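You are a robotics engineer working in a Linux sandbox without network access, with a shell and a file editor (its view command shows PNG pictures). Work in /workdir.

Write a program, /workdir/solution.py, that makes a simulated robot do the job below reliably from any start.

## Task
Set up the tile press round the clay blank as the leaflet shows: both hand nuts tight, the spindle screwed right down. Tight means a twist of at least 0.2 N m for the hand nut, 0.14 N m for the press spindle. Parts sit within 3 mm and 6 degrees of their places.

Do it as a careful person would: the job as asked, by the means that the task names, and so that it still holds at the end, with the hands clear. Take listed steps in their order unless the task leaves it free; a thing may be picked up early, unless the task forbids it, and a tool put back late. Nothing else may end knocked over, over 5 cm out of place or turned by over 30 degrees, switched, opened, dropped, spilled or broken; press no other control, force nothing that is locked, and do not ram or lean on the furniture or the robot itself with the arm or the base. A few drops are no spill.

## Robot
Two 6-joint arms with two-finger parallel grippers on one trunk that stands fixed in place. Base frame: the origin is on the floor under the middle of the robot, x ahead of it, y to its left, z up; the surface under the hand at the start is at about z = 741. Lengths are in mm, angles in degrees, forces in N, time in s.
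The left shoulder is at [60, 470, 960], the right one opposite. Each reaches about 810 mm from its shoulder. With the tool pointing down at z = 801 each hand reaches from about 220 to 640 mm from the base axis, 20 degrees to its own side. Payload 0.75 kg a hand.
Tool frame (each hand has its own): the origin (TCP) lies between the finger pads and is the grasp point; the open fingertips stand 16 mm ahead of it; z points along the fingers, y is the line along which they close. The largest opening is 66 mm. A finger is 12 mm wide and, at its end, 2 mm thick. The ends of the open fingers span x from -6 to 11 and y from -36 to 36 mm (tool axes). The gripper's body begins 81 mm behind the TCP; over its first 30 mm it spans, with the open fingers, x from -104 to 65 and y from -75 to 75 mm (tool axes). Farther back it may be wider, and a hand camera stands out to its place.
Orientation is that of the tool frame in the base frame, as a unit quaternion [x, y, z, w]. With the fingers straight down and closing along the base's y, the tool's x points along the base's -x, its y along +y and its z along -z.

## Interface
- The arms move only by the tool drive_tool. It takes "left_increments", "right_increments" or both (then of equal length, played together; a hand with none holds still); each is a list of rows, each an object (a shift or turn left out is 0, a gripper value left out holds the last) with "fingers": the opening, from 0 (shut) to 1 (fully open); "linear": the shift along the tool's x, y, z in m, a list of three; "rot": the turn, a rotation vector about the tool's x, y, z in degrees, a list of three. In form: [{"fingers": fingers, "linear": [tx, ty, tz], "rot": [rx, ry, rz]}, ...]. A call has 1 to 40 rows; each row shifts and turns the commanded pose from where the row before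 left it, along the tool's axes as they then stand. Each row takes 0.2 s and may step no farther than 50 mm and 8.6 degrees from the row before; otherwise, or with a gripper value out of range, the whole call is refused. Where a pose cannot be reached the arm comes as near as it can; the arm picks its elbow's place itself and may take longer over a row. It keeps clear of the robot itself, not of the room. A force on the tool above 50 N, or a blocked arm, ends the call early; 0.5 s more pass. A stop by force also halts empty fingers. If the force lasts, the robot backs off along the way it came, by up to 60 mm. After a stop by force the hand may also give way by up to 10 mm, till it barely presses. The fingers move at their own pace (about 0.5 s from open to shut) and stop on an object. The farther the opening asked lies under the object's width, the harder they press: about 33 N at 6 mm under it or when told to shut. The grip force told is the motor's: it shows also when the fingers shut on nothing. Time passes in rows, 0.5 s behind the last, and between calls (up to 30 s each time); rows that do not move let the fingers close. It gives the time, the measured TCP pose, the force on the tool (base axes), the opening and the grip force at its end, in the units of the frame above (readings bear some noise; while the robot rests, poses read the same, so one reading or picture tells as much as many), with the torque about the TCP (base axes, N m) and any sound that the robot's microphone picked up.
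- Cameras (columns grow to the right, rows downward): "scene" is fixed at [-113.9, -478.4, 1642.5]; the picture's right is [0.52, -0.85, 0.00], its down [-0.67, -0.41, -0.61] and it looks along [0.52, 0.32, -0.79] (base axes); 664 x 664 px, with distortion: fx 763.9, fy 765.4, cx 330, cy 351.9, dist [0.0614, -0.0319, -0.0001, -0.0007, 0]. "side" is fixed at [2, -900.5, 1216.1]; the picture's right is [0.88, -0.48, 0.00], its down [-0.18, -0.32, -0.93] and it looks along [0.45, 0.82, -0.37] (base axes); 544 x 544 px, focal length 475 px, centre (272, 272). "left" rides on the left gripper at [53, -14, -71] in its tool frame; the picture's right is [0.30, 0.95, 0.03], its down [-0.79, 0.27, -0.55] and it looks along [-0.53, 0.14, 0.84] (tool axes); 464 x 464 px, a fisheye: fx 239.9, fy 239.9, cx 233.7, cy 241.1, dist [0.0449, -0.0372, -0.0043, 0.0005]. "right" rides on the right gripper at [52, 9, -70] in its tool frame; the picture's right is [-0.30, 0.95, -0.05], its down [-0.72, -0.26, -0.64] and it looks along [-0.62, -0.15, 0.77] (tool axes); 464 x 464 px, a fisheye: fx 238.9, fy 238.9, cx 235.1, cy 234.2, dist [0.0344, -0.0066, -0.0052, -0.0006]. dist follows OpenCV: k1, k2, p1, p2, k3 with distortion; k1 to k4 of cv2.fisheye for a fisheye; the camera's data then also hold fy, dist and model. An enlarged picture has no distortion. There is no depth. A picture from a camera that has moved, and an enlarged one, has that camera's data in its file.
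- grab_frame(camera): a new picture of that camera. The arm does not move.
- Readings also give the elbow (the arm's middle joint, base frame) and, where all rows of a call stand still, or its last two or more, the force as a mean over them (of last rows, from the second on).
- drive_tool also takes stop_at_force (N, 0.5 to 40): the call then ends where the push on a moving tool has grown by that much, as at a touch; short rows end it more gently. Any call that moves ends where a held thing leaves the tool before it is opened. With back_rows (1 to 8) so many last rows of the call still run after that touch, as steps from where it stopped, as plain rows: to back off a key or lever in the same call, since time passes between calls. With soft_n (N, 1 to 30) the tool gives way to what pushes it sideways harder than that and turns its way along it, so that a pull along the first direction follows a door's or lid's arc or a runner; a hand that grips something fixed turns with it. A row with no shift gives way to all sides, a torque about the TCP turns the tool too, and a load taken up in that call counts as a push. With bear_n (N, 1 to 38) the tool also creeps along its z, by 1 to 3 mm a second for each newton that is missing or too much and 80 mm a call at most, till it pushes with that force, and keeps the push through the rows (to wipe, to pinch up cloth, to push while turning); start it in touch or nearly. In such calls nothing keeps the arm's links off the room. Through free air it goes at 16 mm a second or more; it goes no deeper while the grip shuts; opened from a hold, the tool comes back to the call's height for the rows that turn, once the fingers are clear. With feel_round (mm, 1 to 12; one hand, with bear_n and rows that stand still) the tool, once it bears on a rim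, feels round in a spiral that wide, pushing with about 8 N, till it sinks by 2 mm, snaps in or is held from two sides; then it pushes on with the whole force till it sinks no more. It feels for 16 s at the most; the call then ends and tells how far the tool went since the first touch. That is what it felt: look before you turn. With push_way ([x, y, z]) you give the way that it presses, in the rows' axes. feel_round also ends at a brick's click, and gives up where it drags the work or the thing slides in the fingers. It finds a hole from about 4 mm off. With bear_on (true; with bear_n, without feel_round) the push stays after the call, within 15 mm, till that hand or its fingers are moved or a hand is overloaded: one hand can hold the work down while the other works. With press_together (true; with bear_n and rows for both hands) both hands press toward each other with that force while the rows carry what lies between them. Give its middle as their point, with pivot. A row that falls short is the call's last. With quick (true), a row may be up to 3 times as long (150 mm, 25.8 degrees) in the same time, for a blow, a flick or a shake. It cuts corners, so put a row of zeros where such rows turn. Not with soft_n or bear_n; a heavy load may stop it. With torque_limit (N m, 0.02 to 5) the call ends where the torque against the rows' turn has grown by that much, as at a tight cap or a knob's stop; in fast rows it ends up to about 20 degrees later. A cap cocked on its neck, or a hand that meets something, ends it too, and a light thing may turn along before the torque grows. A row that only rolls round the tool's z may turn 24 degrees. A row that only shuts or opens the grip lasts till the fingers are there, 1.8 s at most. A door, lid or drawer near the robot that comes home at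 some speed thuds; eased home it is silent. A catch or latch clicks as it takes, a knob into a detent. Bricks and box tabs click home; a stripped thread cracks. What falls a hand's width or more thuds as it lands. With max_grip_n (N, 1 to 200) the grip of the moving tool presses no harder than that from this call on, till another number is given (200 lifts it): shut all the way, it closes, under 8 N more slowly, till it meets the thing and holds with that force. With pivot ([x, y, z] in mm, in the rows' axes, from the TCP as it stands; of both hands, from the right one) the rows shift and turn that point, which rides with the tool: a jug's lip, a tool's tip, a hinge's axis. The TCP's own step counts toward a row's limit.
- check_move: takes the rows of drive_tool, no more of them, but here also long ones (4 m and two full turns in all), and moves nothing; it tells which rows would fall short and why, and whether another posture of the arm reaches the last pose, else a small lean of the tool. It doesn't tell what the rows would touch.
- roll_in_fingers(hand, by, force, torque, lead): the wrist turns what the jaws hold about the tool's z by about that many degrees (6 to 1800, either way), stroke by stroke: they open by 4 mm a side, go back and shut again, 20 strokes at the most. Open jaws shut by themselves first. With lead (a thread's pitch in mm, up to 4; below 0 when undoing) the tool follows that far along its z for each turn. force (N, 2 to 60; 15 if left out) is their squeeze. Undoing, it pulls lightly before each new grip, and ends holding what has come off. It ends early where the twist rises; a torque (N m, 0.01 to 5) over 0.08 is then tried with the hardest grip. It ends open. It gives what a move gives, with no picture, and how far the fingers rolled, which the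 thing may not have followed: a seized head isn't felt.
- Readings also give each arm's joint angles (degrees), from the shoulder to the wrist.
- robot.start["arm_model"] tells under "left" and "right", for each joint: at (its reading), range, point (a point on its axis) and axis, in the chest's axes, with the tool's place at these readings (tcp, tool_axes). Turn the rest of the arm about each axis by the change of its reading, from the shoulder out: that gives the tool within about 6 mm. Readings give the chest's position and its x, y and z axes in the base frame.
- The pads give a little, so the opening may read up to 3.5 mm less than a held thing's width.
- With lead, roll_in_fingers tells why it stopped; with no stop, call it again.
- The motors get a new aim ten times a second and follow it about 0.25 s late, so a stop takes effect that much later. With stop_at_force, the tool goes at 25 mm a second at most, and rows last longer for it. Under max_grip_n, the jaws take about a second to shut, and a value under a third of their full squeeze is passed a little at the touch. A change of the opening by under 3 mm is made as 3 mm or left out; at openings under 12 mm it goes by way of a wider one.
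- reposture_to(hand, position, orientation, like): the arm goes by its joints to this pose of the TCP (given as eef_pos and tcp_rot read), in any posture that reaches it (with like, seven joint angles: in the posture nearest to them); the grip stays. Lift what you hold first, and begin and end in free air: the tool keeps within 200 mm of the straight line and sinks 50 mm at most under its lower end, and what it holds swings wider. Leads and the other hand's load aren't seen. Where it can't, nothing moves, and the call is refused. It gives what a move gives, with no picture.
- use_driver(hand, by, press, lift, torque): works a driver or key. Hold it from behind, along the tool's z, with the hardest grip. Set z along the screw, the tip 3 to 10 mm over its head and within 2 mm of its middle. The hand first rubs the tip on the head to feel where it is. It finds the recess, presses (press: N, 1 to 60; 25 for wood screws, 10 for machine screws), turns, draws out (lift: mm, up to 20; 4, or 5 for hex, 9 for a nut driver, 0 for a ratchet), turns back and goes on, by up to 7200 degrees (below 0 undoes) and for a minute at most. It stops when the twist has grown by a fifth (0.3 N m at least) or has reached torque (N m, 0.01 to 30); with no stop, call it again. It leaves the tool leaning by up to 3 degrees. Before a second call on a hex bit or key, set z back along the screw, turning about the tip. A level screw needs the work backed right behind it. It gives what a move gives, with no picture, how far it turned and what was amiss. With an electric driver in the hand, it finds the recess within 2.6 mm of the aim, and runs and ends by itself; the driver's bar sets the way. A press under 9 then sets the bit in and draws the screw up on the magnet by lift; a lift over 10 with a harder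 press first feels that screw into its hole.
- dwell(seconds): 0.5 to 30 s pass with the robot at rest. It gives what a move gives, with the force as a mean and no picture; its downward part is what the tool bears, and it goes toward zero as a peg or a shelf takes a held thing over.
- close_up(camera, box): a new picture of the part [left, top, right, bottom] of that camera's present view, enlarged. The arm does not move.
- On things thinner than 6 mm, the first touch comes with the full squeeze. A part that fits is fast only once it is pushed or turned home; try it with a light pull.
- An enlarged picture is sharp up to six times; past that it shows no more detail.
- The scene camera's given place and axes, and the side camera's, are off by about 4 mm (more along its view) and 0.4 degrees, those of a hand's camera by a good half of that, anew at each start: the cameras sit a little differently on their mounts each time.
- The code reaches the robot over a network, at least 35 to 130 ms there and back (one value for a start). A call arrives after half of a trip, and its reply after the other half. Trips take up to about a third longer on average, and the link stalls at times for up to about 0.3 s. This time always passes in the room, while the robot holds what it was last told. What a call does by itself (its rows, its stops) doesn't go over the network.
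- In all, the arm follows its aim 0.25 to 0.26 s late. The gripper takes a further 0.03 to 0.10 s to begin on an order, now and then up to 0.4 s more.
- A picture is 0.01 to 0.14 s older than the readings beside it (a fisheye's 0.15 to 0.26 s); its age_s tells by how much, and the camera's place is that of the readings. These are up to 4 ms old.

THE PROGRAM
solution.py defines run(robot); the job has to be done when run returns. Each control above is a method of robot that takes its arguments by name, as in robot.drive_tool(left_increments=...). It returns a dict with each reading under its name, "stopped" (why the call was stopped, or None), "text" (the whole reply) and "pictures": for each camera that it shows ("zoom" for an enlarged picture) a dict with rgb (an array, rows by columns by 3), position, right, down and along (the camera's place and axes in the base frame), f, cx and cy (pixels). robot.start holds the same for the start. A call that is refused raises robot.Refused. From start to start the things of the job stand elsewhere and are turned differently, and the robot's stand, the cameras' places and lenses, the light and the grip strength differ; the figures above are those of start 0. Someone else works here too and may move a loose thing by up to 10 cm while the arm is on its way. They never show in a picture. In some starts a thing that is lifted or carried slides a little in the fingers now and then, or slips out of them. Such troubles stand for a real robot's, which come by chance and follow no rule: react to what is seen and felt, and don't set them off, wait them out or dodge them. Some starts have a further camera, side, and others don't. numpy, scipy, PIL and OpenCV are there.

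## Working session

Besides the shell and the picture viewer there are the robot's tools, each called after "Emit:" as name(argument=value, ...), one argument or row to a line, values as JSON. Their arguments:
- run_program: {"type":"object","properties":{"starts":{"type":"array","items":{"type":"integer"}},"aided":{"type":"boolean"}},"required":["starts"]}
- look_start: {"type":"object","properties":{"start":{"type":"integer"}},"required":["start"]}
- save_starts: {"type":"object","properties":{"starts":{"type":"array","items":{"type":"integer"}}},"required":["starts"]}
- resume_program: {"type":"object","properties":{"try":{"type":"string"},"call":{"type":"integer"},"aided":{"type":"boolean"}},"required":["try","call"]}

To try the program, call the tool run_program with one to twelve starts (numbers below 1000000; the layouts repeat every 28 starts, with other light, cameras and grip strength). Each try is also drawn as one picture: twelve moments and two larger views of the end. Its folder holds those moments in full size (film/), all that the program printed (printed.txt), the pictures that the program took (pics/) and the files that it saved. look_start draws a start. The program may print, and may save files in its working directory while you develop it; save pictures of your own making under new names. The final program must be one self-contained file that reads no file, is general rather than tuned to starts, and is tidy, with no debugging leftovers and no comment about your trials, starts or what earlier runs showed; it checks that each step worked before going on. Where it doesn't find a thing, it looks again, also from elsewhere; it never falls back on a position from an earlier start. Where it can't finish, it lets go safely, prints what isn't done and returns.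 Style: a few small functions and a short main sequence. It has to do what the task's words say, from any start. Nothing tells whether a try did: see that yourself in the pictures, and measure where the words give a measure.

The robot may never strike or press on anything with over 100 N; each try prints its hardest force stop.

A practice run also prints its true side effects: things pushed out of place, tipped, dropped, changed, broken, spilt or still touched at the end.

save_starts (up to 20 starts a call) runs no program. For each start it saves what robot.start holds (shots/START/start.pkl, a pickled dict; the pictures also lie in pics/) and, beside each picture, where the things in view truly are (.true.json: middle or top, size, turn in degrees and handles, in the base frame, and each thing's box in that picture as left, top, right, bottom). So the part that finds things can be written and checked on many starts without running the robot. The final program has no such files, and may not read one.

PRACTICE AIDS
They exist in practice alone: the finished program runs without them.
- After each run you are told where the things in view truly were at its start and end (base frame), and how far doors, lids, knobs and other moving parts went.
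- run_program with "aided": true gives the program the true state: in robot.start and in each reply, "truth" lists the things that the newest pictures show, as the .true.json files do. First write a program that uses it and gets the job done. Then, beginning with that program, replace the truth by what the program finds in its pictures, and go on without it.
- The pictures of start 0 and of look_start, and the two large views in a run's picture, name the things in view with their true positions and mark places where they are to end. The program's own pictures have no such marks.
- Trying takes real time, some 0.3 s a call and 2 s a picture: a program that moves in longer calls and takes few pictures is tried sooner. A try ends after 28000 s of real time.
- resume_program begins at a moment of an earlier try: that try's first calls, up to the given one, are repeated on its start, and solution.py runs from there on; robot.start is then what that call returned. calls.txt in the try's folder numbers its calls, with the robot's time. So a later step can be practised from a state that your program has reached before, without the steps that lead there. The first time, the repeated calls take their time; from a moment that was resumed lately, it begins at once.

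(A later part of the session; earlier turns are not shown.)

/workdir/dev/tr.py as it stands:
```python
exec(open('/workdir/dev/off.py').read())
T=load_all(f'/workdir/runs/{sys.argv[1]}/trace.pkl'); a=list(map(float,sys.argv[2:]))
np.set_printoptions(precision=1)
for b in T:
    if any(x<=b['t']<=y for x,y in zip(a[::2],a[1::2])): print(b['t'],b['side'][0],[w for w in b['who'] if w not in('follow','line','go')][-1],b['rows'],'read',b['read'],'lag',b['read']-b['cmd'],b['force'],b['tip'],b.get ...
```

```bash
cd /workdir && cat src/85_base.py src/88_press.py src/90_main.py dev/hooks.py dev/build.sh
```

```text
# ---------------------------------------------------------------- bringing the base within reach
# Places and directions on the table are complex numbers here. Pulled by a post, the base follows like a trailer.

TRAIL, DRAG_STEP, DRAG_STEPS = 165.0, 10.0, 13
DRAG_WAYS = np.exp(1j * np.radians(ROUND))
PLATE = np.ravel(np.linspace(-100, 100, 11)[:, None] + 1j * np.linspace(-50, 50, 5))


def flat(vector):
    return complex(*vector[:2])


def spatial(places):
    return np.stack([np.real(places), np.imag(places), 0 * np.real(places)], -1)


def base_pose(bench, centre, axis):
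    return shift(centre.real, centre.imag, bench.table) @ spin(np.angle(axis, deg=True))


def strain(bench, centres, axes):
    """How hard it is, with the base standing so, to reach its threads with an upright hand and to bring it the pins."""
    spots = np.multiply.outer(axes, [POSTS[0], 0, POSTS[1]]) * bench.scale + centres[..., None]
    spans = np.array([abs(spots - flat(arm.shoulder)) + [0, 8, 0] for arm in bench.arms])
    fetching = [max(abs(flat(pin.middle - arm.shoulder)) for pin in bench.all("pin")) < 660 for arm in bench.arms]
    span, pins = spans.min(0).max(-1), spans[fetching][..., 1].min(0, initial=999)
    return np.maximum(span - 500, 0) / 70 + np.clip(span - 540, 0, 20) / 30 + 10 * (span > 560) + np.clip(pins - 580, 0, 100) / 25


def dragged(bench, centres, axes):
    """The base's centre and axis at each step of a drag in each direction, by the post that its axis points to."""
    posts, axes, steps = (centres + axes * POSTS[1] * bench.scale)[:, None], axes[:, None], []
    for _ in range(DRAG_STEPS):
        posts, axes = posts + DRAG_STEP * DRAG_WAYS, np.exp(1j * np.angle(axes * TRAIL * bench.scale + DRAG_STEP * DRAG_WAYS))
        steps.append((posts - axes * POSTS[1] * bench.scale, axes))
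    return np.stack(steps, -1)


def plan_drags(bench, loose):
    """The drags, each as the base's poses on its way, that bring it within reach past the fewest loose parts."""
    room = clearance(bench.area & (bench.heights([bench.base] + loose) == 0))
    tight = np.clip(1 - room / 25, 0, 1) ** 2
    tags = sum(grown(footprint(part.points), 14).astype(np.uint8) << k for k, part in enumerate(loose))
    centres, axes = np.array([flat(bench.base.middle)]), np.array([flat(bench.base.frame[:, 0])])
    costs, met, plans, best = np.zeros(1), np.zeros(1, np.uint8), [[]], (strain(bench, centres, axes)[0], [])
    for _ in range(4):
        centres, axes, costs, met, plans = np.tile(centres, 2), np.r_[axes, -axes], np.tile(costs, 2), np.tile(met, 2), plans * 2
        ways = dragged(bench, centres, axes)
        under = cells(spatial(np.complex64(ways[0, ..., None] + ways[1, ..., None] * PLATE * bench.scale)))
        pushed = (DRAG_WAYS / axes[:, None]).real < -0.3
        costs = (costs[:, None] + 1 + NEVER * pushed)[..., None] + np.cumsum(0.02 + tight[under].sum(-1) / 2, -1)
        met = met[:, None, None] | np.bitwise_or.accumulate(np.bitwise_or.reduce(tags[under], -1), -1)
        totals = costs + np.unpackbits(met[..., None], -1).sum(-1) + strain(bench, *ways)
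        order = np.argsort(totals, None)
        coarse = np.c_[(ways[0].ravel() / 20).round(), (2 * ways[1].ravel() ** 2).round()][order]
        keep = np.unravel_index(order[np.sort(np.unique(coarse, axis=0, return_index=True)[1])[:80]], totals.shape)
        plans = [plans[i] + [np.c_[(centres[i], axes[i]), ways[:, i, j, :k + 1]].T] for i, j, k in zip(*keep)]
        centres, axes, costs, met = ways[0][keep], ways[1][keep], costs[keep], met[keep]
        best = min(best, (totals.min(), plans[0]), key=lambda found: found[0])
    log("drags", best[0], [len(way) - 1 for way in best[1]])  #DEV
    return [[base_pose(bench, *state) for state in way] for way in best[1]]


def drag_grasp(bench, post, pull):
    """The arm and the grasp that suit best to pull the base by the post at this place."""
    grasps, widths, _ = bench.base.grasps(bench.arms[0])
    tools, maps = bench.base.frame @ grasps, crowding(bench, bench.base)
    slippery = (1 - (tools[:, :3, 1] @ unit(pull)) ** 2) * np.where(leaning(tools) < 28, 6, 1)
    costs = np.array([sum(pose_costs(bench, arm, pose(pull * share) @ tools, opening_for(widths[0]), maps) for share in (0, 0.5, 1))
                      for arm in bench.arms]) + slippery + NEVER * (norm((tools[:, :3, 3] - post)[:, :2], axis=1) > 40)
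    arm, number = np.unravel_index(costs.argmin(), costs.shape)
    log("drag grasp", costs.min(), arm, "lean", leaning(tools[number]), "along", tools[number, :3, 1] @ unit(pull), pull)  #DEV
    if costs.min() >= NEVER:
        raise Lost("no hand can pull the base within reach")
    return bench.arms[arm], grasps[number]


def drag_base(bench, base, way):
    """Pulls the base along a way by one of its posts."""
    post, end = (apply(frame, X * POSTS[1] * bench.scale) for frame in (way[0], way[-1]))
    pull = end - post + 3 * unit(end - post)
    arm, grasp = drag_grasp(bench, post, pull)
    reach_for(bench, arm, base, grasp, 36)
    if arm.grip(0) < 8:
        raise Trouble("the fingers did not get hold of the post")
    log("post", arm.value("opening"))  #DEV
    start = aim = arm.tool()
    for share in (0.3, 0.65, 1):
        before, aim = aim, pose(pull * share + np.clip(gap(aim, arm.tool())[:3], -60, 60) * [1, 1, 0]) @ start
        arm.follow(straight(before, aim, 5))
    log("dragged", gap(arm.tool(), start), arm.value("opening"), arm.value("ft_force"))  #DEV
    arm.line(arm.tool())
    let_go(arm, 115)
    base.frame = way[-1]
    bench.search(base)
    log("drag error", gap(base.frame, way[-1]), "turn", gap(way[-1], way[0])[5])  #DEV


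def hemmed_in(bench, part, frame):
    """Whether no hand could take the part with the base standing in this pose."""
    before, bench.base.frame = bench.base.frame, frame
    cost = grasp_costs(bench, part, [part.frame]).min()
    bench.base.frame = before
    return cost > grasp_costs(bench, part, [part.frame]).min() + 1


def bring_base_within_reach(bench):
    """Drags the base to where an upright hand can turn its nuts and spindle, and first clears the way."""
    loose = [part for part in bench.parts[1:] if part.kind in GRIPS and part.kind != "pin"]
    for _ in range(16):
        drags = plan_drags(bench, loose)
        if not drags:
            return
        swept = np.any([footprint(apply(frame, bench.base.shape.points)) for way in drags for frame in way[1:]], 0)
        blocking = [part for part in loose if grown(swept, 12)[cells(part.points)].any() or hemmed_in(bench, part, drags[-1][-1])]
        if blocking:
            persist(set_aside, bench, min(blocking, key=lambda part: grasp_costs(bench, part, [part.frame]).min()), grown(swept, 30))
        else:
            persist(drag_base, bench, bench.base, drags[0])
    raise Lost("the base does not come within reach")


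# ---------------------------------------------------------------- putting parts into the press

CLAY_DROP, FIRM_TWIST = 11.5, 0.4
# A thread's pitch, the part's height once it is screwed down, and the twist in N m at which it is tight.
THREADS = {"nut": (1.25, 111.3, 0.2), "spindle": (1.5, 74.5, 0.14)}


def seat_costs(bench, part, places):
    """How awkward each grasp is at these places in the press. The camera is to see the base and the spindle's tip."""
    grasps, _, firm = part.grasps(bench.arms[0])
    outward = (places[:, None] @ grasps)[:, None, :, 0, 0] * np.sign(places[0, 0, 3])
    aslant = abs(np.degrees(np.arcsin(grasps[:, 2, 0])) + 22) * (part.kind == "spindle")
    return grasp_costs(bench, part, bench.base.frame @ places) + NEVER * ~firm + 0.3 * np.maximum(outward, 0) + 0.1 * aslant


def press_home(bench, arm, place, depth):
    """Lets the load down into its fit, and feels for that where it lands on the rim. Tells whether it went in."""
    for options in ({"seconds": depth / 13 + 1.6}, {"feel_round": 4}):
        found = arm.bear(5, **options)
        log("felt", options, gap(inv(bench.base.frame) @ arm.tool() @ arm.hold, place), arm.value("ft_force"), DEBUG["said"](arm))  #DEV
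        bench.locate(arm.look(), bench.base, 0)
        miss = gap(inv(bench.base.frame) @ arm.tool() @ arm.hold, place)
        log("seen", miss)  #DEV
        if miss[2] < min(3.5, 0.3 * depth) + 1.5 * found and norm(miss[:2]) < 5:
            return True
    return False


def insert(bench, arm, place, depth):
    """Brings the load down to its place in the press, through a fit that begins depth above it."""
    def goal(height):
        return bench.base.frame @ shift(z=height) @ place @ inv(arm.hold)

    bench.travel(arm, goal(depth + 25))
    for _ in range(4):
        if not measure_hold(arm):
            raise Trouble(f"the {arm.load.kind} has shifted in the fingers")
        if bench.locate(arm.look(), bench.base) < 0.75 * SURE:
            raise Trouble("the press is not where it was")
        arm.lower(goal(depth + 6), 0.7)
        log("lined", depth, gap(inv(bench.base.frame) @ arm.tool() @ arm.hold, place), arm.value("ft_force"))  #DEV
        if arm.load.kind == "clay":
            fingertips = apply(goal(0), arm.hand_points(40))[:, 2].min()
            return arm.line(goal(bench.all("mould")[0].points[:, 2].max() + 3 - fingertips), 4)
        if press_home(bench, arm, place, depth):
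            return
        arm.rise(goal(depth + 25)[2, 3] - arm.tool()[2, 3], 5)
    raise Trouble(f"the {arm.load.kind} does not go in")


def mount(bench, part, x, z, entry):
    """Puts a part in its place in the press. The fingers can't follow the clay into the mould: it slides the last bit."""
    drop = CLAY_DROP * (part.kind == "clay")
    places = pose(bench.scale * (X * x + Z * (z + drop))) @ np.array(part.twins)
    arm, goal = fetch(bench, part, bench.base.frame @ places, seat_costs(bench, part, places))
    insert(bench, arm, places[goal], bench.scale * (entry - z - drop))
    part.place = shift(z=-bench.scale * drop) @ places[goal]
    part.frame = bench.base.frame @ part.place
    let_go(arm)


def check_seat(bench, part):
    """Looks whether a part sits in its place in the press."""
    view = min(bench.arms, key=lambda arm: norm(arm.tool()[:3, 3] - part.middle)).look()
    bench.locate(view, bench.base, 6)
    frame, score = fit([view], part.alone, part.frame, (2, 2, 3, 2, 2, 10), 3, bench.solids([part]))
    log("mounted", part.kind, score, gap(frame, part.frame))  #DEV
    snap("mounted", view, (part.alone, frame, bench.solids([part])))  #DEV
    if score < 0.5 * SURE or norm(gap(frame, part.frame)[:2]) > 4:
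        part.place = None
        raise Trouble(f"the {part.kind} does not sit in its place")


# ---------------------------------------------------------------- screwing

def wound_back(arm, part):
    """The upright grasp on a nut or knob that leaves the wrist the longest stroke."""
    grasp = shift(z=GRIPS[part.kind][0][1] * part.scale) @ DOWN @ shift(-0.5, 0, -TIP[2, 3])
    return min((twin @ grasp for twin in part.twins), key=lambda way: (arm.solve(part.frame @ way)[5] - LOW_STOP[5] - 8) % 360)


def take_knob(bench, arm, part):
    """Winds the wrist back and sets the open fingers round a nut or knob on its thread."""
    grasp = wound_back(arm, part)
    arm.roll(arm.solve(part.frame @ grasp)[5] - arm.joints()[5])
    view = arm.look()
    if bench.locate(view, bench.base, 0) < 0.75 * SURE:
        raise Trouble("the press is not where it was")
    frame, score = fit([view], part.alone, part.frame, (1, 1, 1, 0.3, 0.3, 15), 3)
    log("knob", score, gap(frame, part.frame), "hand", gap(arm.tool(), frame @ grasp))  #DEV
    snap("knob", view, (part.alone, frame, []))  #DEV
    if norm(gap(frame @ grasp, arm.tool())[:3] * [1, 1, 0.7]) > 2:
        arm.lower(frame @ grasp, 1.8)


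def stroke(arm, wanted):
    """Turns what is between the fingers: lightly while it runs free, then firmly and step by step up to the
    wanted twist. Gives the highest twist felt."""
    arm.grip(0, 14)
    if arm.roll(HIGH_STOP[5] - 8 - arm.joints()[5], torque_limit=0.12):
        return 0.0
    log("stop", arm.joints()[5], arm.value("wrist_torque"), DEBUG["said"](arm))  #DEV
    arm.grip(0)
    twists = [0.0]
    while max(twists) < wanted and len(twists) < 14 and arm.joints()[5] < HIGH_STOP[5] - 3:
        arm.roll(3)
        twists.append(arm.value("wrist_torque")[2])
    log("twists", np.array(twists), arm.value("opening"), DEBUG["said"](arm))  #DEV
    return max(twists)


def screw(bench, part):
    """Turns a nut or the spindle down its thread till it is tight."""
    pitch, seat, tight = THREADS[part.kind]
    arm = min(bench.arms, key=lambda arm: norm(arm.shoulder - part.middle))
    opening, twist = GRIPS[part.kind][0][3] * part.scale + 15, 0.0
    arm.grip(opening)
    bench.travel(arm, shift(z=30) @ part.frame @ wound_back(arm, part))
    bench.locate(arm.look(), bench.base)
    for _ in range(12):
        take_knob(bench, arm, part)
        before, earlier = arm.joints()[5], twist
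        twist = stroke(arm, FIRM_TWIST)
        turned, left = arm.joints()[5] - before, part.place[2, 3] - seat * part.scale
        log("stroke", turned, left, twist, arm.value("wrist_torque"), arm.value("ft_force"), arm.value("opening"))  #DEV
        part.place = shift(z=-min(pitch * turned / 360, left)) @ part.place @ spin(-turned)
        part.frame = bench.base.frame @ part.place
        arm.grip(opening)
        if left < 4 and (twist >= FIRM_TWIST or min(twist, earlier) > tight + 0.08):
            return arm.rise(35)
    raise Trouble(f"the {part.kind} does not get tight")


# ---------------------------------------------------------------- the job

# The leaflet's steps: the part, its place along the base, its height there, and the height at which its fit begins.
STEPS = ([("pin", x, PIN_FOOT, PLATE_TOP) for x in HOLES]
         + [("die", 0, 20.8, 53.5), ("mould", 0, 30, 53.5), ("clay", 0, 34, 50), ("punch", 0, 45, 50), ("crossbar", 0, POST_TOP, STUD_TOP)]
         + [("nut", x, 119, STUD_TOP) for x in POSTS] + [("spindle", 0, 84.6, 115)])


def assemble(bench, part, *seat):
    """Does one step of the leaflet, or what is left of it."""
    if part.place is None:
        mount(bench, part, *seat)
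    check_seat(bench, part)
    if part.kind in THREADS:
        screw(bench, part)


def run(robot):
    bench, steps = Bench(robot), list(STEPS)
    DEBUG.get("begin", lambda b: None)(bench)  #DEV
    try:
        bench.survey()
        DEBUG["mark"](bench, "survey")  #DEV
        bring_base_within_reach(bench)
        while steps:
            kind, *seat = steps[0]
            DEBUG["mark"](bench, f"step {len(STEPS) - len(steps)} {kind}")  #DEV
            persist(assemble, bench, next(part for part in bench.all(kind) if part.place is None), *seat)
            steps.pop(0)
        print("The press is set up.")
    except (Trouble, Lost, robot.Refused) as trouble:
        print(f"Given up, as {trouble}. Not done: {', '.join(step[0] for step in steps)}.")
        log("GIVEN UP", __import__("traceback").format_exc())  #DEV
    for arm in sorted(bench.arms, key=lambda arm: arm.tool()[2, 3]):
        with suppress(Trouble, robot.Refused):
            empty_hand(bench, arm)
            bench.travel(arm, arm.rest_pose())

import pickle, traceback, time, os
def dev_begin(bench):
    robot=bench.robot
    LOGFILE.append(open('log.txt','w')); DEBUG['t']=lambda:max(a.reply['t'] for a in bench.arms); n=[0]; saved=[]
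    def rec(v): return dict(side=v.arm.side,joints=v.joints,opening=v.opening,frame=v.frame,pic=dict(rgb=v.rgb,f=v.focal[0],fy=v.focal[1],cx=v.centre[0],cy=v.centre[1],model=None if v.fisheye is None else 'fisheye',dist=v.fisheye))
    def tour(views):
        saved.extend(rec(v) for v in views); pickle.dump(dict(start=robot.start,views=saved,brackets=[a.bracket for a in bench.arms]),open('survey.pkl','wb'))
    def snap_(tag,view,*groups):
        img=view.rgb[...,::-1].copy()
        for (members,frame,blockers),col in zip(groups,((0,255,0),(255,0,255))):
            for k,(sh,loc) in enumerate(members):
                b=list(blockers)+[s for j,(s2,l2) in enumerate(members) if j!=k for s in placed(s2.solids,frame@l2)]
                for p in view.outline(sh,frame@loc,b)[1]: cv2.circle(img,tuple(int(v) for v in p*16),10,col,-1,cv2.LINE_AA,4)
        n[0]+=1; cv2.putText(img,f"{n[0]} {tag} t{int(DEBUG['t']())}",(4,16),0,.55,(0,255,255),1)
        cv2.imwrite(f's{n[0]:03d}.jpg',img,[cv2.IMWRITE_JPEG_QUALITY,88]); log('   snap',n[0])
        r=rec(view); r['pic']['rgb']=cv2.imencode('.jpg',view.rgb,[cv2.IMWRITE_JPEG_QUALITY,97])[1]
        with open('snaps.pkl','ab') as f: pickle.dump(dict(n=n[0],tag=tag,view=r,state=dev_state(bench)),f)
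    def trace(a,rows):
        with open('trace.pkl','ab') as f: pickle.dump(dict(t=a.reply['t'],side=a.side,cmd=a.joints(a.aim),read=a.joints(),angles=a.value('joint angles'),force=a.value('ft_force'),rows=len(rows),who=[fr.name for fr in traceback.extract_stack()[-6:-2]],tip=apply(a.tool(),TIP[:3,3])),f)
    def searched(b,part,views):
        with open('searches.pkl','ab') as f: pickle.dump(dict(part=b.parts.index(part),state=dev_state(b)|dict(area=np.packbits(b.area),clutter=np.packbits(b.clutter>0)),views=[rec(v) for v in views],truth=robot.grab_frame(camera=views[0].arm.side).get('truth') if DEBUG.get('search_truth') else None),f)
    DEBUG.update(searched=searched,tour=tour,snap=snap_,trace=trace)
def dev_state(bench):
    return dict(t=DEBUG['t'](),table=bench.table,scale=bench.scale,parts=[(p.kind,p.frame,p.place) for p in bench.parts],arms=[{k:getattr(a,k) for k in('trim','bracket','ways','aim','hold')}|{'load':bench.parts.index(a.load) if a.load else None} for a in bench.arms])
def dev_mark(bench,tag):
    log('MARK',tag)
    with open('marks.pkl','ab') as f: pickle.dump((tag,dev_state(bench)|dict(area=np.packbits(bench.area),clutter=np.packbits(bench.clutter>0))),f)
def dev_restore(bench,st):
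    bench.table,bench.scale=st['table'],st['scale']; bench.parts=[]
    for k,f,pl in st['parts']: bench.parts.append(Part(k,bench.scale,f)); bench.parts[-1].place=pl
    if 'area' in st:
        un=lambda b:np.unpackbits(b)[:GROUND[...,0].size].reshape(GROUND.shape[:2])>0
        bench.area,bench.clutter=un(st['area']),np.float32(50*un(st['clutter']))
    for a,d in zip(bench.arms,st['arms']):
        a.__dict__.update(d); a.calibrated=True; a.load=None if d['load'] is None else bench.parts[d['load']]
def dev_truth(bench,arm,*names):
    if 'truth' not in bench.robot.start or not DEBUG.get('aided',1): return
    r=bench.robot.grab_frame(camera=arm.side)
    for t in r.get('truth',[]):
        if any(n in t['name'] and 'holder' not in t['name'] for n in names): log('   TRUTH',t['name'],t['centre'],t.get('yaw'),t.get('tilt'),t.get('foot_top_z'),{k:v for k,v in t.items() if k not in('name','centre','yaw','tilt','foot_top_z','size','box')})
def load_all(path):
    out=[]
    with open(path,'rb') as f:
        try:
            while True: out.append(pickle.load(f))
        except EOFError: return out
def dev_resume(robot,survey,*states):
    now=robot.start; robot.start=pickle.load(open(f'/workdir/runs/{survey}/survey.pkl','rb'))['start']
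    bench=Bench(robot); dev_begin(bench); pickle.dump(dict(start=robot.start,views=[]),open('survey.pkl','wb'))
    for a in bench.arms: a.reply=now
    for st in states: dev_restore(bench,st)
    return bench
def said(arm): return ' / '.join(l for l in arm.reply['text'].split('\n') if not l.startswith(('left_','right_','chest','t:')) and 'joints allow' not in l).replace('; the commanded pose is now the measured one','').replace('since the first touch','').replace('it sank and bears again, or is held from two sides','SANK').replace('stopped in row','row')
DEBUG['said']=said; DEBUG['truth']=dev_truth
def mark(run,tag): return [m[1] for m in load_all(f'/workdir/runs/{run}/marks.pkl') if m[0]==tag][-1]
DEBUG['mark']=dev_mark; DEBUG['begin']=dev_begin
#!/bin/bash
cd /workdir; cat src/*.py "$@" > solution.py; python3 -c "import ast;ast.parse(open('solution.py').read())"
```

```bash
cd /workdir && ls runs/025_start3 | head -20; grep -v '   lower\|   snap' runs/025_start3/log.txt | sed -n '/step 4 clay/,$p' | cut -c1-220 | head -70
```

```text
calls.txt
film
film.png
log.txt
marks.pkl
pics
printed.txt
s001.jpg
s002.jpg
s003.jpg
s004.jpg
s005.jpg
s006.jpg
s007.jpg
s008.jpg
s009.jpg
s010.jpg
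s011.jpg
s012.jpg
s013.jpg
466 MARK step 4 clay
466 plan clay 0.99 now 0.06 direct 3.19 arm 0 via [290.   -75.   735.53] lean 15.05 15.0 w 40.74
478 locate clay 0.77 [-0.31 -0.29  0.28  0.04 -0.01 -0.57]
481 locate clay 0.77 [ 0.21 -0.16 -0.26  0.    0.02  0.12]
484 locate clay 0.76 [-0.08  0.36  0.03 -0.    0.   -0.02]
484 pick clay off [ 0.   -0.01  0.28 -0.1  -0.07  0.08]
485 gripped 40.7 40.74 3.3
489 hold clay 0.66 [ 0.75  0.04 -0.13 -0.29  0.47 -0.07] 0.83 [ 1.39  0.05 -0.96 -0.2   1.52  0.01]
493 hold clay 0.77 [ 0.01  0.02  0.02  0.02 -0.02 -0.03] 0.76 [ 0.03  0.02  0.04 -0.   -0.15 -0.  ]
500 locate clay 0.7 [ 3.67 -0.44 -1.09 -0.03  0.    0.1 ]
500 plan clay 0.0 now 0.0 direct 0.0 arm 1 goal [ 386.86 -183.61  779.96] lean 0.03 0.21 w 40.74
514 locate clay 0.76 [ 0.06  0.42 -1.4   0.02 -0.01 -0.13]
517 locate clay 0.75 [ 0.12 -0.19  0.15  0.03 -0.   -0.08]
520 locate clay 0.78 [ 0.   -0.11  0.08  0.07  0.01  0.01]
520 pick clay off [-0.81  0.13  0.02 -0.12 -0.04  0.07]
522 gripped 40.6 40.74 3.7
526 hold clay 0.48 [-0.51 -0.25 -0.24  0.14 -0.02  0.24] 0.78 [-0.22 -0.09 -1.69  0.23 -0.74 -0.12]
530 hold clay 0.23 [ 0.13  0.21 -0.1   0.11 -0.01 -0.16] 0.77 [ 0.01 -0.    5.02  0.19 -0.63  0.34]
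530 locate base 0.7 [ 0.21  0.48 -0.07  0.02 -0.03 -0.11]
537 TROUBLE the right arm was stopped: stopped in row 1 (right hand): the held thing left the tool; the commanded pose is now the measured one
537    TRUTH clay blank [388.0, -184.0, 774.0] -139.0 0 [769.0, 779.0] {}
543 hold clay 0.0 [-0.   -0.    0.   -0.    0.   -0.02] 0.02 [  0.    -0.02  -2.66  -0.01 -16.3   -0.03]
558 search clay 170 [ 0.    0.   90.    0.   21.13  0.71 38.67  0.48]
558 plan clay 0.09 now 0.08 direct 0.09 arm 1 goal [ 387.04 -183.14  779.89] lean 16.9 5.08 w 40.74
567 locate clay 0.7 [ 0.35 -0.42 -0.39  0.01 -0.01  3.16]
570 locate clay 0.61 [-0.18 -0.06 -0.24  0.01 -0.    0.08]
573 locate clay 0.49 [ 0.22 -0.46 -1.57  0.01 -0.01  0.2 ]
573 pick clay off [-0.18 -0.18 -2.18 -0.29  0.21  0.19]
577 gripped 0.0 40.74 22.7
577 TROUBLE the fingers did not get hold of the clay
577    TRUTH clay blank [388.0, -184.0, 774.0] -139.0 0 [769.0, 779.0] {}
592 search clay 170 [ 0.    0.   89.98  0.11 26.36  0.64 35.27  0.39]
592 plan clay 1000.89 now 1000.0 direct 1000.96 arm 0 via [290.   -60.   735.53] lean 37.95 15.0 w 40.74
592 TROUBLE no hand can bring the clay to its place
592    TRUTH clay blank [388.0, -184.0, 774.0] -139.0 0 [769.0, 779.0] {}
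609 search clay 170 [  0.     0.    89.99   0.11  25.54   0.66 140.61   0.44]
609 plan clay 1000.91 now 1000.0 direct 1000.96 arm 0 via [290.   -75.   735.53] lean 43.18 20.0 w 40.74
609 TROUBLE no hand can bring the clay to its place
609    TRUTH clay blank [388.0, -184.0, 774.0] -139.0 0 [769.0, 779.0] {}
626 search clay 170 [  0.     0.    90.     0.11  26.03   0.65 139.79   0.45]
626 plan clay 1000.96 now 1000.0 direct 1000.96 arm 0 via [320.   -75.   735.53] lean 17.26 20.0 w 40.74
626 TROUBLE no hand can bring the clay to its place
626    TRUTH clay blank [388.0, -184.0, 774.0] -139.0 0 [769.0, 779.0] {}
644 search clay 170 [  0.     0.02  90.     0.1   25.97   0.63 139.9    0.45]
644 plan clay 1000.91 now 1000.0 direct 1000.96 arm 0 via [290.   -75.   735.53] lean 19.81 20.0 w 40.74
644 TROUBLE no hand can bring the clay to its place
644    TRUTH clay blank [388.0, -184.0, 774.0] -139.0 0 [769.0, 779.0] {}
661 search clay 170 [  0.     0.    90.     0.09   5.     0.6  140.86   0.43]
661 GIVEN UP Traceback (most recent call last):
  File "solution.py", line 1596, in run
    persist(assemble, bench, next(part for part in bench.all(kind) if part.place is None), *seat)
    ~~~~~~~^^^^^^^^^^^^^^^^^^^^^^^^^^^^^^^^^^^^^^^^^^^^^^^^^^^^^^^^^^^^^^^^^^^^^^^^^^^^^^^^^^^^^^
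  File "solution.py", line 1311, in persist
    raise Lost(f"there is no end of trouble with the {part.kind}")
<run_path>.Lost: there is no end of trouble with the clay
```

```bash
cd /workdir && grep -v '   snap' runs/025_start5/log.txt | cut -c1-240 | head -70; cat runs/025_start5/printed.txt
```

```text
71 found base 0.71
71 found crossbar 0.88
71 found base 0.72
71 found crossbar 0.88
71 found base 0.72
71 found crossbar 0.88
71 found punch 0.81
71 found mould 0.75
71 found pin holder 0.52
71 found clay 0.76
71 found spindle holder 0.75
71 found die 0.51
71 found nut 0.82
71 found nut 0.82
71 found spindle 0.66
71 MARK survey
71 drags 2.61 [13]
71 plan crossbar 0.0 now 0.0 direct 0.0 arm 0 goal [485.   420.   728.48] lean 0.11 0.0 w 30.84
111 locate crossbar 0.84 [-0.51 -0.14  0.05  0.16  0.01 -0.17]
113    lower [-0.35 -0.56  1.35 -0.37 -0.09 -0.55]
114 locate crossbar 0.82 [-0.01 -0.06  0.2  -0.12  0.02  0.12]
115    lower [-0.73  1.06 -1.08 -0.04  0.08  0.2 ]
116 locate crossbar 0.87 [-0.08 -0.09  0.25 -0.04  0.01 -0.09]
116 pick crossbar off [-0.8   1.   -0.74 -0.08  0.09  0.1 ]
117 gripped 30.4 30.84 33.0
121 hold crossbar 0.85 [-0.05  0.12 -0.   -0.14 -0.01  0.19] 0.86 [-0.07  0.2   0.04 -0.45 -0.04  0.19]
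126 hold crossbar 0.88 [ 0.03  0.05  0.03 -0.16 -0.11  0.11] 0.89 [-0.03  0.14  0.11 -0.44 -0.15  0.12]
127    lower [ 0.05  2.28 -1.28  0.3   0.25  0.17]
133 locate crossbar 0.87 [-0.44 -2.09 -0.71  0.01  0.04  0.18]
133 drags 1.61 [13]
133 drag grasp 0.13 0 lean 5.03 along 1.0 [-128.47   34.42    0.  ]
141 locate base 0.74 [-0.34 -0.55 -0.04  0.07 -0.04  0.07]
143    lower [-3.12 -0.75 -2.86  0.1  -0.17 -0.06]
144    lower [-0.84 -0.89  2.62 -0.02  0.02 -0.19]
145 locate base 0.74 [-0.3   0.06  0.45 -0.03  0.04 -0.05]
150    lower [-0.    0.84 -2.78  0.18  0.18  0.11]
151    lower [-1.21 -0.6  -0.79  0.01  0.2  -0.14]
152 locate base 0.65 [-0.08 -0.44 -0.1  -0.21  0.09 -0.01]
154 post 17.0
162 TROUBLE the left arm was stopped: stopped in row 11 (left hand): the arm was blocked; the commanded pose is now the measured one
162    TRUTH press base [417.0, 117.0, 791.0] -180.0 0 [731.0, 851.0] {}
179 search base 170 [0.24 0.71]
179 drag grasp 1000.14 0 lean 5.21 along 1.0 [-128.47   34.42    0.  ]
179 GIVEN UP Traceback (most recent call last):
  File "solution.py", line 1592, in run
    bring_base_within_reach(bench)
    ~~~~~~~~~~~~~~~~~~~~~~~^^^^^^^
  File "solution.py", line 1432, in bring_base_within_reach
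    persist(drag_base, bench, bench.base, drags[0])
    ~~~~~~~^^^^^^^^^^^^^^^^^^^^^^^^^^^^^^^^^^^^^^^^
  File "solution.py", line 1303, in persist
    return step(bench, part, *details)
  File "solution.py", line 1395, in drag_base
    arm, grasp = drag_grasp(bench, post, pull)
                 ~~~~~~~~~~^^^^^^^^^^^^^^^^^^^
  File "solution.py", line 1387, in drag_grasp
    raise Lost("no hand can pull the base within reach")
<run_path>.Lost: no hand can pull the base within reach

Trying again, as the left arm was stopped: stopped in row 11 (left hand): the arm was blocked; the commanded pose is now the measured one.
Given up, as no hand can pull the base within reach. Not done: pin, pin, die, mould, clay, punch, crossbar, nut, nut, spindle.
```

```bash
cd /workdir && python3 dev/tr.py 025_start5 150 165 | cut -c1-260; cat runs/025_start5/calls.txt | sed -n '/15[0-9]\./,+3p' | head -30 | cut -c1-200
```

```text
150.4 l lower 21 read [ -45.    48.5   68.1   -7.    60.3 -111.2] lag [ 0.1 -0.7 -0.1  0.1  0.1 -0.1] [ 0.4 -0.7  1.2] [428.   71.4 762.4] 
151.9 l lower 4 read [ -44.8   48.7   68.    -6.9   60.2 -111.4] lag [-0.  -0.5 -0.1  0.1  0.   0. ] [1.3 0.1 1.5] [429.2  72.8 760.5] 
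154.2 l grip 1 read [ -44.9   48.6   68.3   -6.8   60.1 -111.7] lag [-0.1 -0.5  0.1  0.   0.  -0.2] [-1.1  0.5  5.7] [428.3  73.3 760. ] 
156.4 l drag_base 8 read [ -45.1   42.8   79.9   -6.8   52.7 -112.9] lag [ 2.2  1.6 -0.8  0.2 -1.   0.6] [ 17.5 -10.8  -1.7] [409.8  91.6 760.4] 
159.5 l drag_base 13 read [ -47.2   36.    93.2   -5.5   45.6 -118.7] lag [ 5.8  1.5 -1.1  1.9 -1.  -0.2] [22.3 -2.7 -2.9] [371.6 112.1 761. ] 
163.1 l grip 1 read [ -50.    32.8   99.3   -5.2   42.5 -123.1] lag [ 0.1  0.  -0.1  0.1  0.1  0.3] [-2.6  2.3 -0.2] [341.8 114.7 761.4] 
79 150.4 s drive_tool
80 151.9 s drive_tool
81 152.9 s dwell
82 153.0 s grab_frame
83 154.2 s drive_tool
84 156.4 s drive_tool
85 159.5 s drive_tool
86 162.1 s drive_tool
```

View /workdir/runs/025_start5/film.png

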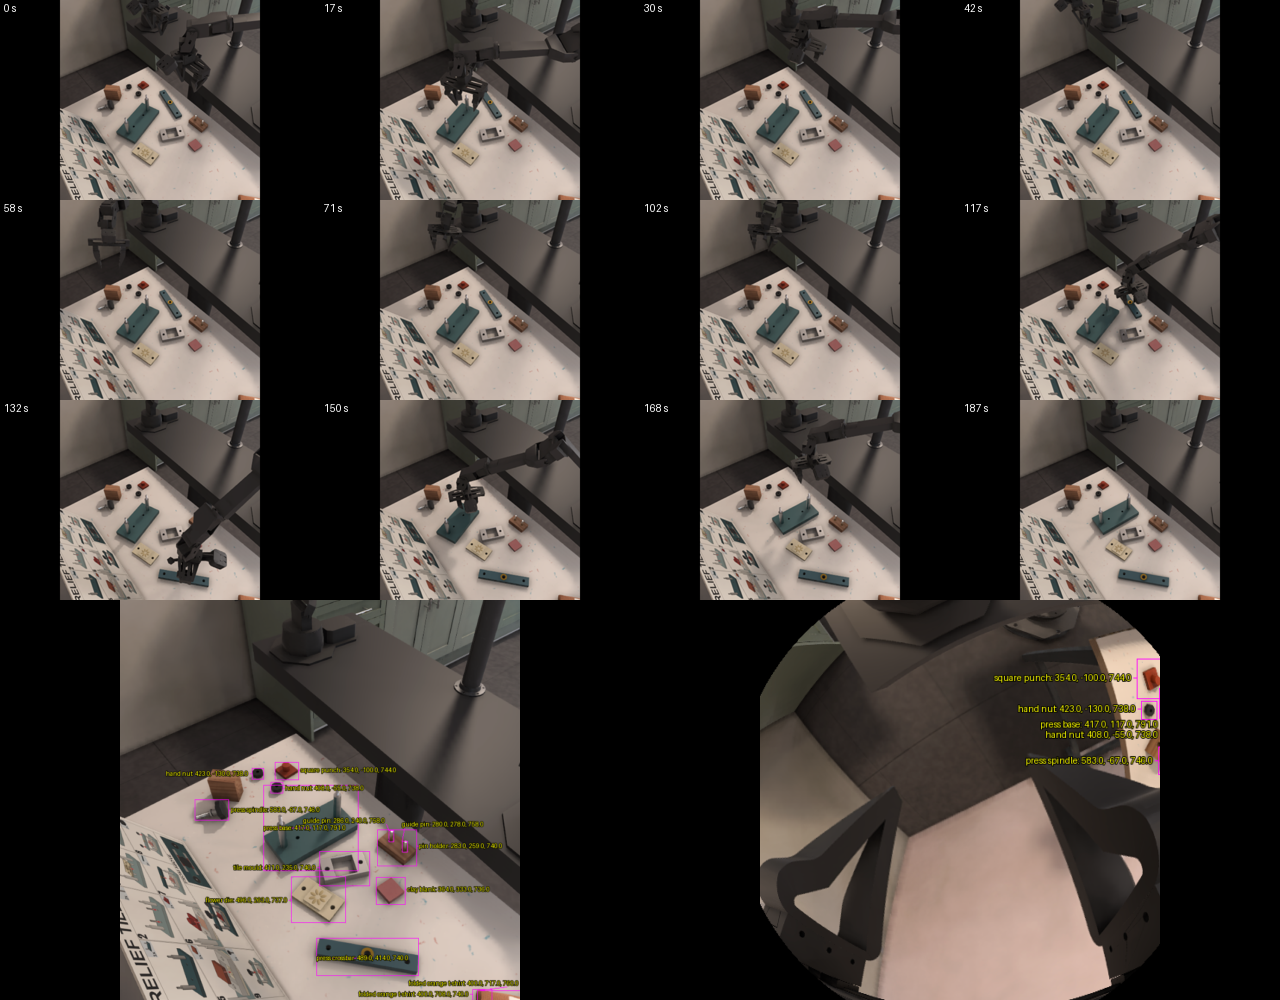

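```bash
cd /workdir && cat dev/st4.py; python3 dev/st4.py 025 | cut -c1-200; python3 dev/st4.py 022 | cut -c1-200; grep -h TROUBLE runs/02[25]_*/log.txt | cut -c1-150 | awk '{$1="";print}' | sort | uniq -c
```

```text
import sys,re,glob
for d in sorted(sum([glob.glob(f'/workdir/runs/{a}*') for a in sys.argv[1:]],[])):
    o=''; n=0
    for l in open(d+'/log.txt'):
        w=l.split()
        if len(w)>2 and w[1]=='hold':
            v=[float(x) for x in re.findall(r'-?\d+\.\d*',l)]; n+=1
            if v[7]>v[0]+.1 or max(v[0],v[7])<.3: o+=f' {w[0]}{w[2][:3]} {v[0]:.2f}>{v[7]:.2f}({v[8]:.0f},{v[10]:.0f},{v[12]:.0f}°)'
    print(d.split('/')[-1],n,o)
025_start1 22  445nut 0.42>0.81(2,-2,3°) 736spi 0.32>0.56(2,-1,-5°)
025_start10 32  465cla 0.05>0.07(1,10,9°) 505cla 0.54>0.76(-0,-1,-3°) 548cla 0.29>0.73(1,-3,-1°) 553cla 0.26>0.60(-1,5,-5°) 672pun 0.35>0.50(-1,4,-1°) 731cro 0.32>0.77(-0,4,0°) 774nut 0.42>0.69(1,2,3°
025_start13 37  327pin 0.44>0.58(-1,1,2°) 715cro 0.49>0.91(-1,-0,-5°) 1190spi 0.41>0.55(0,8,5°)
025_start21 26  445pun 0.57>0.68(0,-1,-1°) 537nut 0.61>0.73(0,-1,-1°) 829spi 0.35>0.45(-14,9,-15°)
025_start3 19  274pin 0.38>0.60(-1,1,2°) 413mou 0.22>0.68(2,6,-0°) 489cla 0.66>0.83(1,-1,2°) 526cla 0.48>0.78(-0,-2,-1°) 530cla 0.23>0.77(0,5,-1°) 543cla 0.00>0.02(0,-3,-16°)
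025_start5 2 
025_start6 14  314pin 0.54>0.66(-1,3,2°) 448mou 0.70>0.82(-0,-1,-1°) 478cla 0.68>0.83(1,-1,-2°)
025_start8 30  285pin 0.46>0.57(-1,2,1°) 436cla 0.27>0.77(-1,-2,-1°) 486cla 0.01>0.02(1,-4,-16°) 640cla 0.16>0.81(-2,-4,0°)
022_start0 33  151pun 0.31>0.74(-0,-1,2°) 156pun 0.20>0.72(0,5,-3°) 517cla 0.69>0.79(1,-2,0°) 681nut 0.46>0.69(-0,2,1°)
022_start12 52  342die 0.54>0.68(-0,2,-3°) 507pun 0.36>0.57(-0,5,0°) 571cro 0.71>0.83(0,-0,2°) 641cro 0.63>0.84(0,2,2°) 914cro 0.58>0.79(-0,3,-1°)
022_start18 12  323pin 0.31>0.43(-0,-1,-1°) 456mou 0.42>0.74(-1,-2,-1°) 492cla 0.33>0.81(-2,-2,1°)
022_start2 25  809spi 0.42>0.55(4,-4,-0°)
022_start26 33  559cla 0.65>0.81(0,-1,-2°) 638pun 0.43>0.72(-2,8,-1°) 647pun 0.39>0.58(0,2,1°) 1135spi 0.26>0.29(-10,6,-12°)
022_start4 24  172pin 0.29>0.43(-1,3,-2°) 372cla 0.28>0.79(-0,5,-1°) 515nut 0.22>0.69(1,4,4°) 849spi 0.35>0.48(1,-8,5°) 859spi 0.13>0.44(5,4,-1°)
022_start7 36 
022_start9 25  303die 0.49>0.71(-0,1,-4°) 397cla 0.62>0.77(1,-1,3°) 402cla 0.37>0.77(-1,3,-7°) 473pun 0.62>0.74(1,-1,0°)
      4  TROUBLE no hand can bring the clay to its place
      5  TROUBLE no hand can bring the crossbar to its place
      2  TROUBLE the clay is not where it was
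      6  TROUBLE the crossbar does not go in
      1  TROUBLE the crossbar is not where it was
      1  TROUBLE the fingers did not get hold of the clay
      1  TROUBLE the fingers did not get hold of the nut
      5  TROUBLE the fingers did not get hold of the spindle
      1  TROUBLE the left arm was stopped: stopped in row 1 (left hand): the force on the tool passed its limit at 50 N (the readings are from after the st
      1  TROUBLE the left arm was stopped: stopped in row 11 (left hand): the arm was blocked; the commanded pose is now the measured one
      2  TROUBLE the left arm was stopped: stopped in row 6 (left hand): the held thing left the tool; the commanded pose is now the measured one
      1  TROUBLE the left arm was stopped: stopped in row 7 (left hand): the held thing left the tool; the commanded pose is now the measured one
      1  TROUBLE the mould is not where it was
      1  TROUBLE the right arm does not get to [363. 103. 930.]
      1  TROUBLE the right arm does not get to [432. 82. 880.]
      1  TROUBLE the right arm was stopped: stopped in row 1 (right hand): the held thing left the tool; the commanded pose is now the measured one
      1  TROUBLE the right arm was stopped: stopped in row 13 (right hand): the held thing left the tool; the commanded pose is now the measured one
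      1  TROUBLE the right arm was stopped: stopped in row 5 (right hand): the arm was blocked; the commanded pose is now the measured one
      1  TROUBLE the right arm was stopped: stopped in row 7 (right hand): the held thing left the tool; the commanded pose is now the measured one
      1  TROUBLE the right arm was stopped: stopped in row 8 (right hand): the arm was blocked; the commanded pose is now the measured one
      1  TROUBLE the right arm was stopped: stopped in row 9 (right hand): the held thing left the tool; the commanded pose is now the measured one
      1  TROUBLE the spindle did not stay where it was laid
      1  TROUBLE the spindle is not where it was
```

```bash
cd /workdir && grep -v '   snap' runs/025_start13/log.txt | sed -n '/step 6 crossbar/,/step 7/p' | cut -c1-220 | head -80
```

```text
538 MARK step 6 crossbar
538 plan crossbar 0.69 now 0.17 direct 0.69 arm 1 goal [442.29  90.03 825.2 ] lean 25.05 24.85 w 30.87
543 locate crossbar 0.84 [ 1.15 -0.2   0.31  0.1   0.27  0.06]
545    lower [ 0.52 -2.09  0.1   0.18 -0.16 -0.03]
546 locate crossbar 0.87 [-0.13 -0.11 -0.18  0.06  0.06  0.02]
548    lower [-1.1  -1.21 -1.48 -0.35  0.41  0.22]
550    lower [ 1.53  0.33 -0.69 -0.02 -0.21 -0.28]
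551 locate crossbar 0.89 [-0.28  0.06  0.17  0.07  0.1  -0.  ]
551 pick crossbar off [ 1.26  0.41 -0.54  0.05 -0.11 -0.28]
552 gripped 30.7 30.87 33.3
555 hold crossbar 0.9 [-0.11 -0.14  0.01 -0.02 -0.19 -0.17] 0.9 [-0.04 -0.14  0.04 -0.01 -0.3  -0.19]
560 hold crossbar 0.83 [ 0.13 -0.18  0.18 -0.02 -0.16  0.22] 0.82 [ 0.12 -0.2   0.3  -0.01 -0.21  0.21]
560 locate base 0.7 [-0.05  1.26 -0.12  0.11 -0.09  0.57]
562    lower [ 0.18  2.65 28.78  1.37 -1.16  0.49]
565 TROUBLE the right arm was stopped: stopped in row 8 (right hand): the arm was blocked; the commanded pose is now the measured one
565    TRUTH press crossbar [443.0, 92.0, 840.0] 37.0 1 [830.0, 850.0] {}
574 hold crossbar 0.85 [ 0.23  0.03  0.2  -0.    1.3   0.04] 0.85 [0.24 0.03 0.19 0.02 1.52 0.08]
575    lower [-1.2  -2.04 -4.71 -0.71  0.49 -0.17]
581 locate crossbar 0.84 [-0.2   0.32 -0.7   0.19  0.03 -0.39]
596 search crossbar 170 [0.11 0.83]
596 plan crossbar 0.69 now 0.17 direct 0.69 arm 1 goal [442.09  91.11 825.08] lean 24.92 25.0 w 30.87
603 locate crossbar 0.85 [-0.37 -0.89  0.44  0.09  0.09  0.04]
605    lower [-0.17  1.01  1.99 -0.12  0.17  0.27]
606 locate crossbar 0.88 [ 0.2   0.09  0.24  0.16 -0.02 -0.09]
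608    lower [ 0.13  0.48 -0.62 -0.06 -0.   -0.02]
609 locate crossbar 0.9 [-0.18 -0.31  0.21  0.02  0.    0.08]
609 pick crossbar off [-0.08  0.07 -0.33  0.04  0.09  0.04]
610 gripped 30.7 30.87 32.6
613 hold crossbar 0.88 [ 0.   -0.22 -0.08 -0.07 -0.07 -0.09] 0.88 [ 0.02 -0.2  -0.12 -0.12 -0.07 -0.11]
619 hold crossbar 0.85 [ 0.2  -0.11  0.1  -0.02 -0.2   0.11] 0.85 [ 0.22 -0.12  0.15 -0.01 -0.26  0.11]
619 locate base 0.69 [-0.25 -0.37 -0.07 -0.01  0.   -0.05]
621    lower [ 0.62  3.14 23.6   1.38 -1.    0.36]
623    lower [-0.84  0.52  4.9   0.97 -0.12 -0.31]
625 TROUBLE the right arm was stopped: stopped in row 5 (right hand): the arm was blocked; the commanded pose is now the measured one
625    TRUTH press crossbar [442.0, 92.0, 842.0] 37.0 1 [831.0, 853.0] {}
639 hold crossbar 0.91 [-0.02  0.05  0.08 -0.03 -0.44 -0.15] 0.91 [ 0.08  0.07  0.15 -0.09 -0.61 -0.19]
641    lower [ 0.19  1.23  2.5   0.27 -0.21 -0.32]
646 locate crossbar 0.89 [ 4.28  2.62  0.12  0.01 -0.02 -0.36]
661 search crossbar 170 [0.1  0.85]
661 plan crossbar 0.68 now 0.17 direct 0.68 arm 1 goal [441.84  90.76 825.01] lean 25.05 24.99 w 30.87
670 locate crossbar 0.89 [-0.88 -0.    1.31 -0.1   0.02 -0.09]
672    lower [ 0.55 -0.26 -2.26 -0.25 -0.15  0.15]
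673 locate crossbar 0.9 [0.03 0.06 0.15 0.08 0.03 0.02]
675    lower [-0.16  0.06 -1.21 -0.04  0.25  0.1 ]
676 locate crossbar 0.9 [-0.25 -0.15  0.01 -0.06 -0.03 -0.02]
676 pick crossbar off [-0.36 -0.06 -1.2  -0.1   0.21  0.08]
677 gripped 30.7 30.87 33.1
680 hold crossbar 0.88 [ 0.03 -0.23 -0.19 -0.1  -0.02  0.05] 0.88 [ 0.09 -0.2  -0.31 -0.21 -0.06  0.  ]
691 hold crossbar 0.84 [ 0.14 -0.1  -0.09  0.01 -0.23  0.1 ] 0.83 [ 0.2  -0.11 -0.19  0.07 -0.29  0.12]
691 locate base 0.67 [-0.85 -1.65 -0.08 -0.04  0.04 -0.05]
693    lower [ 0.74  3.22 22.84  1.55 -0.92  0.41]
695    lower [ 0.81  3.31 26.77  1.61 -1.02  0.27]
695 TROUBLE the right arm does not get to [432.  82. 880.]
695    TRUTH press crossbar [441.0, 90.0, 839.0] 37.0 2 [827.0, 851.0] {}
715 hold crossbar 0.49 [ 0.38  0.02 -0.08  0.09 -0.19 -0.21] 0.91 [-1.09  0.14 -0.18 -0.18 -4.62 -0.16]
716    lower [-0.12  0.13 -3.45 -0.12  0.12  0.1 ]
722 locate crossbar 0.88 [ 0.84  1.17 -0.13 -0.06 -0.01 -0.05]
738 search crossbar 170 [0.07 0.84]
738 plan crossbar 0.74 now 0.25 direct 0.74 arm 1 goal [441.06  89.17 824.93] lean 30.05 29.93 w 30.87
744 locate crossbar 0.88 [-0.77 -1.05  0.81  0.23  0.01 -0.23]
746    lower [ 2.61 -0.3   3.02  0.07 -0.68  0.05]
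748    lower [ 0.2  -1.52  0.49  0.05 -0.01 -0.18]
749 locate crossbar 0.89 [-0.08  0.06  0.18  0.11 -0.03  0.14]
751    lower [-0.57 -1.22 -0.41  0.12 -0.02  0.08]
752 locate crossbar 0.88 [-0.37 -0.29  0.03  0.09 -0.04  0.01]
752 pick crossbar off [-1.04 -1.62 -0.41  0.04 -0.05  0.08]
753 gripped 30.7 30.87 33.0
756 hold crossbar 0.88 [ 0.22 -0.2  -0.02 -0.04 -0.18  0.01] 0.88 [ 0.23 -0.23 -0.03  0.   -0.19 -0.03]
760 hold crossbar 0.87 [ 0.06 -0.07  0.05  0.03  0.03  0.  ] 0.87 [ 0.05 -0.1   0.09  0.08  0.01 -0.03]
760 locate base 0.79 [-1.65 -3.02 -0.2  -0.22 -0.19 -0.14]
763    lower [-1.01  2.25  8.49  0.79 -0.43  0.19]
764    lower [-0.44  1.81  8.32  0.54 -0.11 -0.26]
766    lower [-1.81  0.01 -7.43 -0.29  0.05  0.38]
768    lower [-1.35 -0.35 -3.3  -0.35  0.05  0.07]
769    lower [-0.06 -2.12 -5.42 -0.54  0.26  0.03]
771    lower [-2.09  0.23 -3.21 -0.17  0.37  0.39]
772    lower [ 0.42  1.37  0.94  0.23 -0.26  0.21]
774    lower [ 0.68  3.07  8.69  0.63 -0.21 -0.  ]
775    lower [ -0.58  -1.38 -10.09  -0.63   0.47  -0.34]
777    lower [-0.94 -0.66 -5.66 -0.14  0.13  0.15]
```

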